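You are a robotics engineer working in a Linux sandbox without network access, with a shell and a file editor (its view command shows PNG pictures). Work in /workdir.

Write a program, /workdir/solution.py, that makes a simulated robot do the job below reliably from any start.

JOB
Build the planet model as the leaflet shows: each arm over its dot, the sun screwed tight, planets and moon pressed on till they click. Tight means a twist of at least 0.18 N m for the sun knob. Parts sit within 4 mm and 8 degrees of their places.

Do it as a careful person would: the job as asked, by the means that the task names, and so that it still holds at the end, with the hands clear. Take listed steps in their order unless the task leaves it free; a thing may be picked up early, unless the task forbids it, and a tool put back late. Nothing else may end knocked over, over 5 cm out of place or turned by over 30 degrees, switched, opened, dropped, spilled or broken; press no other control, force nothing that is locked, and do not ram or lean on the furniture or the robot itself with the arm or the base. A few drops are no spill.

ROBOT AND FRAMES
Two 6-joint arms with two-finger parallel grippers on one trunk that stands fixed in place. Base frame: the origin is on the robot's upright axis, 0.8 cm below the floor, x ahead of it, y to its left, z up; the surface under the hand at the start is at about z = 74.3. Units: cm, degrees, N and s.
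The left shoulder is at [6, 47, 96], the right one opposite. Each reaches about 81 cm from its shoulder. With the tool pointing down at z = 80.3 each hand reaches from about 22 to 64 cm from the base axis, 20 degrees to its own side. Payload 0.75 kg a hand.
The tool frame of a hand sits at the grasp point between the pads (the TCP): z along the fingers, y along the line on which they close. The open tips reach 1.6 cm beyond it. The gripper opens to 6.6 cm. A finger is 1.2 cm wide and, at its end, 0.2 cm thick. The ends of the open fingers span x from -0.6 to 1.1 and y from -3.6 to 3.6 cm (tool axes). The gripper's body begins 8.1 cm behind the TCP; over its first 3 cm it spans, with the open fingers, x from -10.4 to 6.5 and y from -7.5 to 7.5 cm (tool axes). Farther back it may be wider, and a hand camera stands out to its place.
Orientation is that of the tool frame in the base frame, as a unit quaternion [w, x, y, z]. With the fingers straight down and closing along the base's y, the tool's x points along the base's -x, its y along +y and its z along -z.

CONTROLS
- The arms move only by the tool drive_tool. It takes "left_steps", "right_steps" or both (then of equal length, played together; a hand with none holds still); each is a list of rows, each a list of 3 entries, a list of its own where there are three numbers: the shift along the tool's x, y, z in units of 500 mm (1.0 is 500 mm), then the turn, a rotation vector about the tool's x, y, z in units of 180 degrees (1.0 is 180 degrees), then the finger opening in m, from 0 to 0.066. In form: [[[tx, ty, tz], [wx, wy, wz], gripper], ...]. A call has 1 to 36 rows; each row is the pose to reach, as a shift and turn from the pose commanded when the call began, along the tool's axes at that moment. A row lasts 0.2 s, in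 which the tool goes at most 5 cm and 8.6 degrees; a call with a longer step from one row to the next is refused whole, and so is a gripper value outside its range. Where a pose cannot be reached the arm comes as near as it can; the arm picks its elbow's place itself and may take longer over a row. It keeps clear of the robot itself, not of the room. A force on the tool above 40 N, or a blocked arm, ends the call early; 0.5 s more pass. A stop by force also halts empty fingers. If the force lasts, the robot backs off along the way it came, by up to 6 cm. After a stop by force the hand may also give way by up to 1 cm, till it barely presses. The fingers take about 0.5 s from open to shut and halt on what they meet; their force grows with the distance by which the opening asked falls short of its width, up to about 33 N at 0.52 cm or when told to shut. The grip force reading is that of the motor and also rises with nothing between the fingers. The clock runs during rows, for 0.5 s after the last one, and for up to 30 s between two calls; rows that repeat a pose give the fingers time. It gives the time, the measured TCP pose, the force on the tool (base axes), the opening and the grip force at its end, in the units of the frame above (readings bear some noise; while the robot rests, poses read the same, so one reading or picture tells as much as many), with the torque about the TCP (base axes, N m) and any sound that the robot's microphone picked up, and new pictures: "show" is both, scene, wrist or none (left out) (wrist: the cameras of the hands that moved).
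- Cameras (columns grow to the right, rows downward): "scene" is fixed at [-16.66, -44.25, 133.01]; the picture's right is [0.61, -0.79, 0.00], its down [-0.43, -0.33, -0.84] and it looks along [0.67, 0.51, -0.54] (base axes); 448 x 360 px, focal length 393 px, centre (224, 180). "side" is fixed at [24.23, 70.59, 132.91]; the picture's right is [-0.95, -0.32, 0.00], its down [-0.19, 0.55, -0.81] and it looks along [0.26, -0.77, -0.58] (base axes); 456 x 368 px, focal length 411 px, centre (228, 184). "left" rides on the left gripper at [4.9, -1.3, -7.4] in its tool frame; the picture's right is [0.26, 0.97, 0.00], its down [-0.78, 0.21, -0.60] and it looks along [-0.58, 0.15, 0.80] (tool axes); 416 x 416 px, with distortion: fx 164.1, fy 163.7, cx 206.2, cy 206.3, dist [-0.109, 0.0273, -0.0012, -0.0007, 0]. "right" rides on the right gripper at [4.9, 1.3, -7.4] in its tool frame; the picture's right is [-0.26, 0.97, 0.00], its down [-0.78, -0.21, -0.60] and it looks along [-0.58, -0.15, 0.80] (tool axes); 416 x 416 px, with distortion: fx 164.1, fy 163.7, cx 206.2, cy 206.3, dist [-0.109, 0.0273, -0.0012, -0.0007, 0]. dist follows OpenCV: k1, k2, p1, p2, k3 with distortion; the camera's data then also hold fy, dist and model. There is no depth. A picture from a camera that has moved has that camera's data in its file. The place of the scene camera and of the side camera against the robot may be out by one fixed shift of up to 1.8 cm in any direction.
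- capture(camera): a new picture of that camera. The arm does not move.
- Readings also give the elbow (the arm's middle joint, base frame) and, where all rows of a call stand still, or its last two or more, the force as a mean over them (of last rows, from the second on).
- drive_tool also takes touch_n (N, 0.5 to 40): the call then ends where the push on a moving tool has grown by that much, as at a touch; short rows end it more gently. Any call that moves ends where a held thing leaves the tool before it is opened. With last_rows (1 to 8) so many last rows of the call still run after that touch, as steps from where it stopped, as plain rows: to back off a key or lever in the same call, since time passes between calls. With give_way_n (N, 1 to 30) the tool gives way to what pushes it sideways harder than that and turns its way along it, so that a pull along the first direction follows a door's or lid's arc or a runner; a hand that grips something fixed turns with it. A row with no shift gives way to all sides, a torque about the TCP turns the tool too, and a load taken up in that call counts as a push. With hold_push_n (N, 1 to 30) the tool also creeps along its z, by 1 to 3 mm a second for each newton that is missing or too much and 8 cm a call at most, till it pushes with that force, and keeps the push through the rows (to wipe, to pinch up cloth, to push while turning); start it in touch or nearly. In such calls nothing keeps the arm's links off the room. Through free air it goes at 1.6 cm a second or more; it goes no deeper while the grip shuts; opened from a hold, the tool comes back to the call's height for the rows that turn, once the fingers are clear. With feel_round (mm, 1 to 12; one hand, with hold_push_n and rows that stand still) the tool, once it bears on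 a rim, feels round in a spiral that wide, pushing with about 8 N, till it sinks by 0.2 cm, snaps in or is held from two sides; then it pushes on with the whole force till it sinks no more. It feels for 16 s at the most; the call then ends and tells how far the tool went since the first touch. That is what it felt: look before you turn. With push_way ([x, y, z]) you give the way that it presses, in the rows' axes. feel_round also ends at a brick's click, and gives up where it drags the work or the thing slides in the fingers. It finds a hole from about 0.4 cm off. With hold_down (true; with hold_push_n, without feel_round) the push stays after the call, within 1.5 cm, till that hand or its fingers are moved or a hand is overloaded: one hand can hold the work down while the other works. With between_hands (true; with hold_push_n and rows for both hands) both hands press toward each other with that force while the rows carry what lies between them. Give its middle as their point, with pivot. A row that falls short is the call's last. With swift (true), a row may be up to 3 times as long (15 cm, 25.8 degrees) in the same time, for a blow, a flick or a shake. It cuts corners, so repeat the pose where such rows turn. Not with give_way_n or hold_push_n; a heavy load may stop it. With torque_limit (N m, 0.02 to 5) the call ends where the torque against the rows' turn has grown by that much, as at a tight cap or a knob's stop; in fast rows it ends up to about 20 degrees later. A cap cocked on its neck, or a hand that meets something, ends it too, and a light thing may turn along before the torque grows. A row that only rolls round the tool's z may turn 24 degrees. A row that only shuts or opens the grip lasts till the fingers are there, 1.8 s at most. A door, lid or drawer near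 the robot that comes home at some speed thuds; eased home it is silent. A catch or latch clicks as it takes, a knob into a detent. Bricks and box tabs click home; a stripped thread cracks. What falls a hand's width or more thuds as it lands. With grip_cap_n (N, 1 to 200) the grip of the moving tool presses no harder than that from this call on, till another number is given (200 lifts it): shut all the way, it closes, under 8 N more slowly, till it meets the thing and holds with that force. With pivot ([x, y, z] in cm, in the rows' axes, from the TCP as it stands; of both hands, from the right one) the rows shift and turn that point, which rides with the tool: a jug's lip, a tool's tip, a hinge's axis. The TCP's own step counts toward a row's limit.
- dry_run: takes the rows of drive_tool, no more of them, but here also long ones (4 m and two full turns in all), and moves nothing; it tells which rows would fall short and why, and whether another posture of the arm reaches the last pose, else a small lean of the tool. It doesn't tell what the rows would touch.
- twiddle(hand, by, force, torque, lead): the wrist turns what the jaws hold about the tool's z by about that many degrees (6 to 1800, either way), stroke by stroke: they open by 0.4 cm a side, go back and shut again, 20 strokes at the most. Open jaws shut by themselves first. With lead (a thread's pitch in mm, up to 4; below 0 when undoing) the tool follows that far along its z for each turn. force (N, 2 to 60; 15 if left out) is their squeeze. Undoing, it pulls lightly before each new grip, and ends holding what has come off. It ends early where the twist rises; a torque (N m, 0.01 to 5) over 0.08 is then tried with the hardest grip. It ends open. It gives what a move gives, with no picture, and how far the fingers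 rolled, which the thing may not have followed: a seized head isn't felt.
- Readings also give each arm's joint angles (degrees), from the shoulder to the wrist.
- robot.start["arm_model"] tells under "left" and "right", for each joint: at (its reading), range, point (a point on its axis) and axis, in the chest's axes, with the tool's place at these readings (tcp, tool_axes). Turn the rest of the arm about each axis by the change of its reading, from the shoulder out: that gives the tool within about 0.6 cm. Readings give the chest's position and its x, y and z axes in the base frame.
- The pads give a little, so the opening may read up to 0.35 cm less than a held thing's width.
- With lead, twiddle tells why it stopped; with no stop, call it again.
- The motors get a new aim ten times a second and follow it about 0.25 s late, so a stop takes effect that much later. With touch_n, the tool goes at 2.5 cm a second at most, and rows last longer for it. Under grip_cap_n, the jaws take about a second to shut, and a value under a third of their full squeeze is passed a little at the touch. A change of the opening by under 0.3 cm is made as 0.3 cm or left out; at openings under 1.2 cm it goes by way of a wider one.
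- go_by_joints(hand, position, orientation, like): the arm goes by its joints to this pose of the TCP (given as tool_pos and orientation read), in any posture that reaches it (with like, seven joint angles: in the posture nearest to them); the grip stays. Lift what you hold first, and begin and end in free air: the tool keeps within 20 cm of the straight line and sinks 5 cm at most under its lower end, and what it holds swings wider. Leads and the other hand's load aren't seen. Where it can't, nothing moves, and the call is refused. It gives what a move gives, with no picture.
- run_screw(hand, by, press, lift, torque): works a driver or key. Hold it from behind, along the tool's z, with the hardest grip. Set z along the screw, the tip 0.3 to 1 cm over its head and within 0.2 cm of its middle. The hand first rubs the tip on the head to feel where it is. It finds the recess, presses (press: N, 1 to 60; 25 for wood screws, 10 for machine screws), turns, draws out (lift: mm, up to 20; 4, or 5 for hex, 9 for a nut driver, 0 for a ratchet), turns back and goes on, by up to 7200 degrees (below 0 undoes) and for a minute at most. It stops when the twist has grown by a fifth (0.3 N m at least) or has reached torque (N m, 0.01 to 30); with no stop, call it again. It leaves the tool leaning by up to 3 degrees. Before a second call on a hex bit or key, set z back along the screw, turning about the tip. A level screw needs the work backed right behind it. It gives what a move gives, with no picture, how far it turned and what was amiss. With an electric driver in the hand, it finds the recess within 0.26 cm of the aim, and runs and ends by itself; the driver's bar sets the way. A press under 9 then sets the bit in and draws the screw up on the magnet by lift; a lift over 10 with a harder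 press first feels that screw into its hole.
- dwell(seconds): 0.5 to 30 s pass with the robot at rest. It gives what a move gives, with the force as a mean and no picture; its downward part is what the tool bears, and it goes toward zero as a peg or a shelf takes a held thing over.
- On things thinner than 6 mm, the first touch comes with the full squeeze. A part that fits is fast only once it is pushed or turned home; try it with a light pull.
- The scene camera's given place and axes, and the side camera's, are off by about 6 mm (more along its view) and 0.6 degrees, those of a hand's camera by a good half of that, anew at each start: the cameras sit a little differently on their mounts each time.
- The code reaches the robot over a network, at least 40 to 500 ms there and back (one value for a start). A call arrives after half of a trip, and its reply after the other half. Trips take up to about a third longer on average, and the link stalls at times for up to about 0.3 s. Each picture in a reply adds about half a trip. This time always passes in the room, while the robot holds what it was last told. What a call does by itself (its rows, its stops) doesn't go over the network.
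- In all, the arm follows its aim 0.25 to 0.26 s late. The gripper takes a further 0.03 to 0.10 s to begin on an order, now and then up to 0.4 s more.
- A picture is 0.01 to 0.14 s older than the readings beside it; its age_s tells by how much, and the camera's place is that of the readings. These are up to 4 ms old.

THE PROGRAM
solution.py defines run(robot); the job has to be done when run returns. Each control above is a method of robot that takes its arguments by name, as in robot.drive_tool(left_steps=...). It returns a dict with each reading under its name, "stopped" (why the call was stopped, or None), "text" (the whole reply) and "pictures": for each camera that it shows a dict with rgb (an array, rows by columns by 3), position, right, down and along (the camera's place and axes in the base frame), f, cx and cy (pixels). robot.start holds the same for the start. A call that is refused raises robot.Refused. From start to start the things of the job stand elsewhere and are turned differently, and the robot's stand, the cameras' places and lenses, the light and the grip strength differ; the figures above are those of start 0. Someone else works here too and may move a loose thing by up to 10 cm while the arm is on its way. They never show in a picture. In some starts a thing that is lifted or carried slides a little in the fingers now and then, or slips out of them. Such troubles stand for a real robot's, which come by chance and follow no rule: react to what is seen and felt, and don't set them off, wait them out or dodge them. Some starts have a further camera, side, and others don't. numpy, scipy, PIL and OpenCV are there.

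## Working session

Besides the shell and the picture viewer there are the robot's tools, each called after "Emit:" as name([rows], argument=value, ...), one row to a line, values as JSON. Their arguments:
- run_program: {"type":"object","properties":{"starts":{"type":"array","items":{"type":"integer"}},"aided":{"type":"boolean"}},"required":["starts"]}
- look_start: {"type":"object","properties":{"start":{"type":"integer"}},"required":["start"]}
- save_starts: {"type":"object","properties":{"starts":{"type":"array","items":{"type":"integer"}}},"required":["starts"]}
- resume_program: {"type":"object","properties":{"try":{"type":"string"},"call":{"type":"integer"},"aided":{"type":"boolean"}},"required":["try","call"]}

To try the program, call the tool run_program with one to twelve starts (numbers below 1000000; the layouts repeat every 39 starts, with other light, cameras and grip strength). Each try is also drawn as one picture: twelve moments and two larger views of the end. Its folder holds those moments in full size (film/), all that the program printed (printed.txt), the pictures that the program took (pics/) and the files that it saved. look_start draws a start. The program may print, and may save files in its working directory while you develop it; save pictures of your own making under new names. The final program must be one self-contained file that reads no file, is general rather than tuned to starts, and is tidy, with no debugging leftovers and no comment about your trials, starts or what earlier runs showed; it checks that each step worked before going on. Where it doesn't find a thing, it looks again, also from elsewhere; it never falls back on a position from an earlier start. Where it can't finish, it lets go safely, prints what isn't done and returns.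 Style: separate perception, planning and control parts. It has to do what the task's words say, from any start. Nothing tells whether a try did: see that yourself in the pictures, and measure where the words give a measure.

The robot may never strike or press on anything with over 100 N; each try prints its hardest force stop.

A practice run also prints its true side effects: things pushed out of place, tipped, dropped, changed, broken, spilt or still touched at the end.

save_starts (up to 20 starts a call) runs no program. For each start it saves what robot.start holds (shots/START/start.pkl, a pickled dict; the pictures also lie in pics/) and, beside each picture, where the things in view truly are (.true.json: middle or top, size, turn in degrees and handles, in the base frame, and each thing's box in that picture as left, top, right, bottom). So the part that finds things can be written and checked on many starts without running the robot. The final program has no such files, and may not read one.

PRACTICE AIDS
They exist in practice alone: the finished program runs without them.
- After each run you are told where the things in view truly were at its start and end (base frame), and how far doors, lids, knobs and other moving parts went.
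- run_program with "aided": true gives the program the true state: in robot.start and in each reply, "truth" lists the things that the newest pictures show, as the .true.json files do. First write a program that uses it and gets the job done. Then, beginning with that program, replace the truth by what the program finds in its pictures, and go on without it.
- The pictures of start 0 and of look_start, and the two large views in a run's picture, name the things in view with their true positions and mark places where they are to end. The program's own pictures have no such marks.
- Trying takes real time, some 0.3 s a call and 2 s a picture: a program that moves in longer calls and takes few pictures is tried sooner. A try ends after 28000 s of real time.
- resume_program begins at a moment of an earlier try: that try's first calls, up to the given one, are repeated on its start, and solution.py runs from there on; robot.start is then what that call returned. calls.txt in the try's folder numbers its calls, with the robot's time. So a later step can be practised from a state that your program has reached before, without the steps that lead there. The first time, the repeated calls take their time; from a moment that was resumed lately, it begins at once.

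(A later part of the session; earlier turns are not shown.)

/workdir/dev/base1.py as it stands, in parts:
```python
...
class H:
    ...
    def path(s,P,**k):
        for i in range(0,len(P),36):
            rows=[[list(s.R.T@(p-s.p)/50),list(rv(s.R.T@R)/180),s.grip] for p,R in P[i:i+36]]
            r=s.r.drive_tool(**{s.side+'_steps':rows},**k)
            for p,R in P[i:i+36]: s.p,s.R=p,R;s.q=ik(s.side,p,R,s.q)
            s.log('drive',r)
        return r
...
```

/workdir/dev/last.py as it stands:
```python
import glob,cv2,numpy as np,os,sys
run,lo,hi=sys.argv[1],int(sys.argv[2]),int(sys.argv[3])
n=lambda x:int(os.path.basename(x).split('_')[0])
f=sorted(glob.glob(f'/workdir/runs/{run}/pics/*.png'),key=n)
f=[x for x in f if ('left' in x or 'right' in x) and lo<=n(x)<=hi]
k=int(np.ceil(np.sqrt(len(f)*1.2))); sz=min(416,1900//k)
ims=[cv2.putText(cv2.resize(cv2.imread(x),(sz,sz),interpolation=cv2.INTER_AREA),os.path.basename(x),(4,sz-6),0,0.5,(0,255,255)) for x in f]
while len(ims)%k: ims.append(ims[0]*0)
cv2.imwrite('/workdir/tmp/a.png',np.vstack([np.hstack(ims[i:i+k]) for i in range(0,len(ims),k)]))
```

```bash
cd /workdir && cmp solution.py bak/final_d.py && echo same && python -m py_compile solution.py && wc -l solution.py && ls -d */070_start* 2>/dev/null; d=$(ls -d */070_start360* | head -1); echo $d; cat $d/printed.txt; python dev/last.py 070_start360 589 644; ls -la tmp/a.png
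```

```text
same
2257 solution.py
runs/070_start356
runs/070_start357
runs/070_start358
runs/070_start359
runs/070_start360
runs/070_start361
runs/070_start362
runs/070_start363
runs/070_start364
runs/070_start365
runs/070_start360
Setback: the venus ball is not where it was
Setback: there is no way to bring the venus ball to its seat
Setback: there is no way to bring the venus ball to its seat
Setback: there is no way to bring the venus ball to its seat
Setback: there is no way to bring the venus ball to its seat
Setback: there is no way to bring the venus ball to its seat
Setback: there is no way to bring the venus ball to its seat
Setback: there is no way to bring the venus ball to its seat
Not done: venus ball
-rw-r--r-- 1 agent agent 3402652 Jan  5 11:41 tmp/a.png
```

```bash
cd /workdir && for d in */070_start*; do [ -d $d ] && echo "== $d" && cat $d/printed.txt; done
```

```text
== runs/070_start356
The planet model is built.
== runs/070_start357
The planet model is built.
== runs/070_start358
Setback: stopped in row 7 (right hand): the held thing left the tool; the commanded pose is now the measured one
Setback: the mars ball is not where it was
The planet model is built.
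== runs/070_start359
The planet model is built.
== runs/070_start360
Setback: the venus ball is not where it was
Setback: there is no way to bring the venus ball to its seat
Setback: there is no way to bring the venus ball to its seat
Setback: there is no way to bring the venus ball to its seat
Setback: there is no way to bring the venus ball to its seat
Setback: there is no way to bring the venus ball to its seat
Setback: there is no way to bring the venus ball to its seat
Setback: there is no way to bring the venus ball to its seat
Not done: venus ball
== runs/070_start361
Setback: the saturn ball does not go over its pin
The planet model is built.
== runs/070_start362
Setback: stopped in row 5 (left hand): the held thing left the tool; the commanded pose is now the measured one
The planet model is built.
== runs/070_start363
Setback: the venus arm is not where it was
The planet model is built.
== runs/070_start364
The planet model is built.
== runs/070_start365
Setback: a place is out of the right hand's reach
Setback: the mercury arm is not where it was
The planet model is built.
```

View /workdir/tmp/a.png

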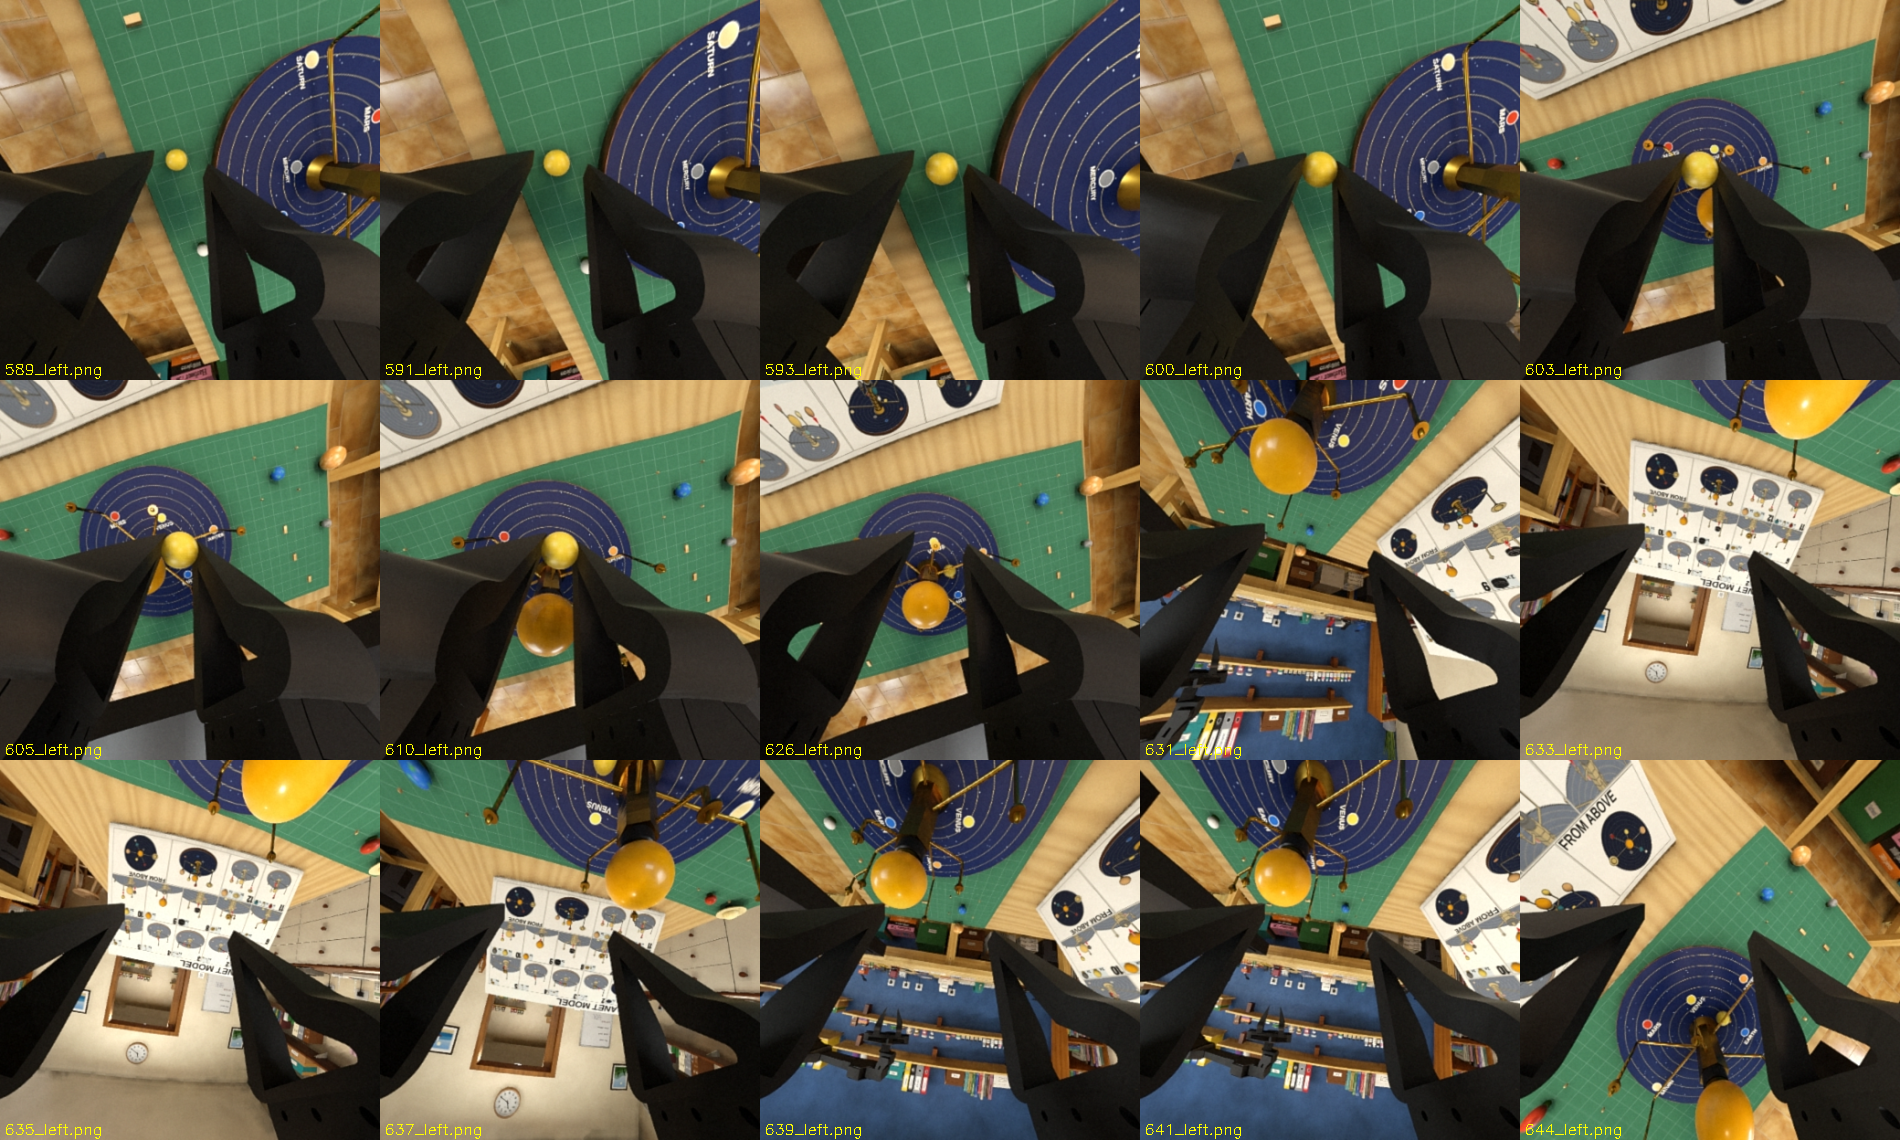

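```bash
cd /workdir && ls runs/070_start360; awk '$1+0>=585 && $1+0<=650' runs/070_start360/calls.txt | cut -c1-260
```

```text
calls.txt
film
film.png
pics
printed.txt
solution.py
585 1012.0 s drive_tool
586 1012.1 s capture
587 1017.1 s drive_tool
588 1017.4 s capture
589 1018.5 s drive_tool
590 1018.7 s capture
591 1026.3 s drive_tool
592 1026.5 s capture
593 1030.9 s drive_tool
594 1032.0 s drive_tool
595 1033.4 s drive_tool
596 1036.7 s drive_tool
597 1037.0 s capture
598 1042.7 s drive_tool
599 1042.9 s capture
600 1047.3 s drive_tool
601 1047.6 s capture
602 1055.0 s drive_tool
603 1055.2 s capture
604 1058.3 s drive_tool
605 1058.5 s capture
606 1066.7 s drive_tool
607 1066.9 s capture
608 1071.9 s drive_tool
609 1072.1 s capture
610 1080.7 s drive_tool
611 1081.8 s drive_tool
612 1082.0 s capture
613 1084.8 s drive_tool
614 1085.0 s capture
615 1091.3 s drive_tool
616 1091.5 s capture
617 1095.6 s drive_tool
618 1095.8 s capture
619 1103.5 s drive_tool
620 1103.7 s capture
621 1105.9 s drive_tool
622 1106.1 s capture
623 1109.2 s drive_tool
624 1109.3 s capture
625 1113.8 s drive_tool
626 1114.1 s capture
627 1122.2 s drive_tool
628 1122.4 s capture
629 1128.6 s drive_tool
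630 1128.9 s capture
631 1132.0 s drive_tool
632 1132.2 s capture
633 1137.7 s drive_tool
634 1137.9 s capture
635 1145.2 s drive_tool
636 1145.4 s capture
637 1149.7 s drive_tool
638 1153.7 s drive_tool
639 1153.9 s capture
640 1160.9 s drive_tool
641 1161.1 s capture
642 1166.4 s drive_tool
643 1166.6 s capture
644 1172.4 s drive_tool
645 1172.6 s capture
646 1175.5 s drive_tool
647 1176.5 s drive_tool
648 1177.5 s drive_tool
649 1178.5 s drive_tool
650 1179.4 s drive_tool
```

```bash
cd /workdir && ls runs/070_start360/pics | grep -E '^6(0[5-9]|1[0-9]|2[0-9])_.*png' ; python - <<'E'
import glob,os,cv2,numpy as np
fs=[f for f in sorted(glob.glob('runs/070_start360/pics/*.png')) if 607<=int(os.path.basename(f).split('_')[0])<=628]
ims=[]
for f in fs:
    im=cv2.resize(cv2.imread(f),(600,600),interpolation=cv2.INTER_CUBIC)
    cv2.putText(im,os.path.basename(f),(5,590),0,0.7,(0,255,255),1)
    ims.append(im)
while len(ims)%3: ims.append(np.zeros_like(ims[0]))
cv2.imwrite('tmp/b.png',np.vstack([np.hstack(ims[i:i+3]) for i in range(0,len(ims),3)]))
print(len(fs))
E
wc -l runs/070_start360/calls.txt; ls runs/070_start360/pics | grep png | sort -n | tail -3; cat runs/070_start360/pics/610_left.json; echo; cat runs/070_start360/pics/626_left.json; echo; grep -n "click\|not where it was" solution.py
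```

```text
605_left.png
610_left.png
626_left.png
2
1154 runs/070_start360/calls.txt
1208_left.png
1210_left.png
1212_left.png
{"position": [52.48, 2.83, 99.28], "right": [-0.3291, -0.9367, 0.1199], "down": [-0.9162, 0.3476, 0.1997], "along": [-0.2287, -0.0442, -0.9725], "f": 164.1, "cx": 206.2, "cy": 206.3, "fy": 163.7, "dist": [-0.109, 0.0273, -0.0012, -0.0007, 0], "model": "radial", "age_s": 0.046}
{"position": [52.1, 2.8, 102.76], "right": [-0.3365, -0.9327, 0.1299], "down": [-0.9216, 0.3545, 0.1583], "along": [-0.1937, -0.0665, -0.9788], "f": 164.1, "cx": 206.2, "cy": 206.3, "fy": 163.7, "dist": [-0.109, 0.0273, -0.0012, -0.0007, 0], "model": "radial", "age_s": 0.042}
1594:        self.sign, self.clicked = 1 if side == "left" else -1, False
1609:        self.clicked |= any(sound in str(reply.get("heard")) for sound in ("snap", "click"))
1922:            raise Setback(f"the {part} is not where it was")
1932:                raise Setback(f"the {other} is not where it was")
1958:        hand.load, hand.hold, hand.clicked = part, squared(part, inverse(hand.tool) @ part.pose), False
2062:            sunk = hand.clicked or (length(miss()[:2]) < 0.33 and -0.35 < miss()[2] < 0.24)
2063:            if sunk and (hand.let_up() or hand.clicked):
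2139:        ball.pose, ball.fitted, ball.fast = seat, True, hand.clicked
2142:        """Press straight down on the ball with the fingertips, harder each time, till it clicks."""
2144:        touch, hand.clicked = inverse(ball.pose) @ tool, False
2154:                    if length(difference(hand.tool, ball.pose @ touch)[:3]) > 0.8 and not hand.clicked:
2158:                if hand.clicked:
2160:            raise Setback(f"the {ball} does not click")
2162:            ball.fast = hand.clicked
```

View /workdir/tmp/b.png

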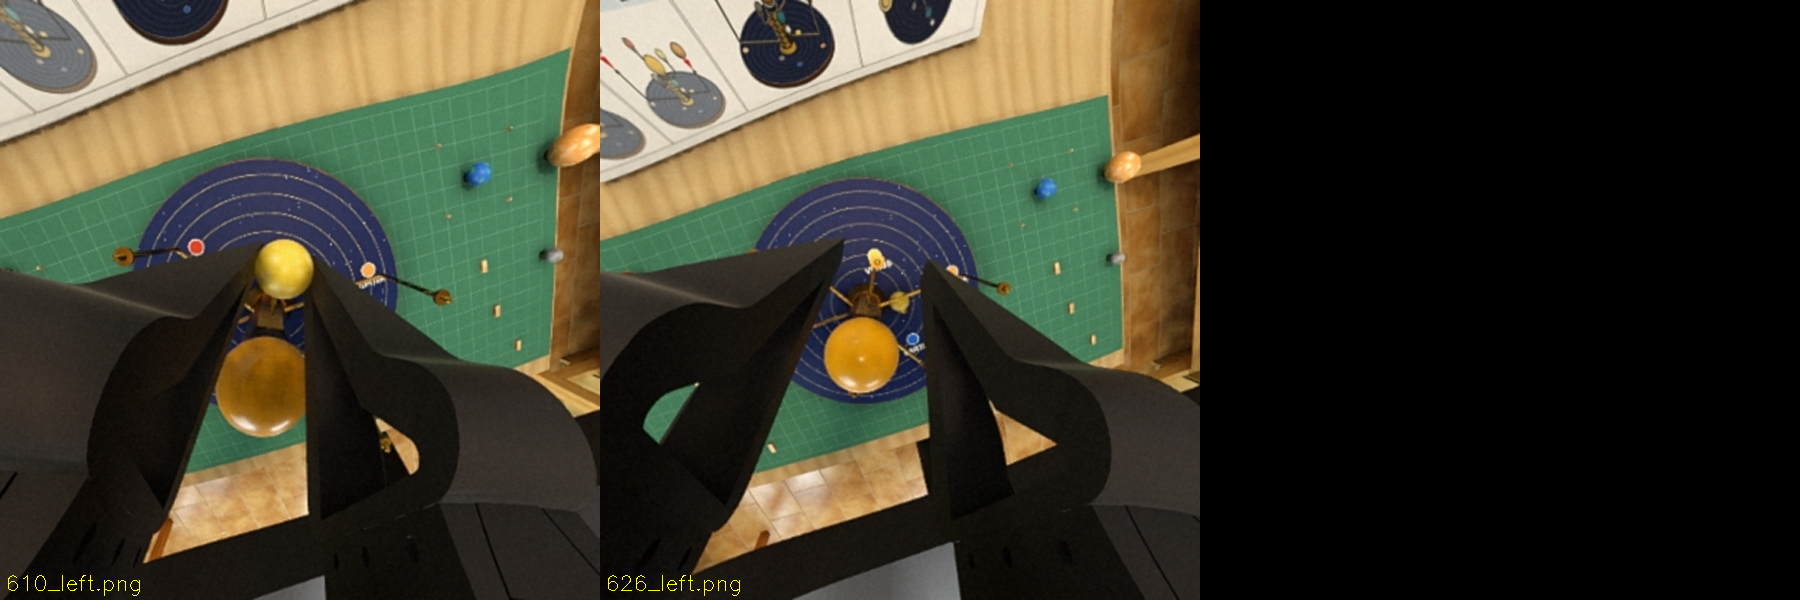

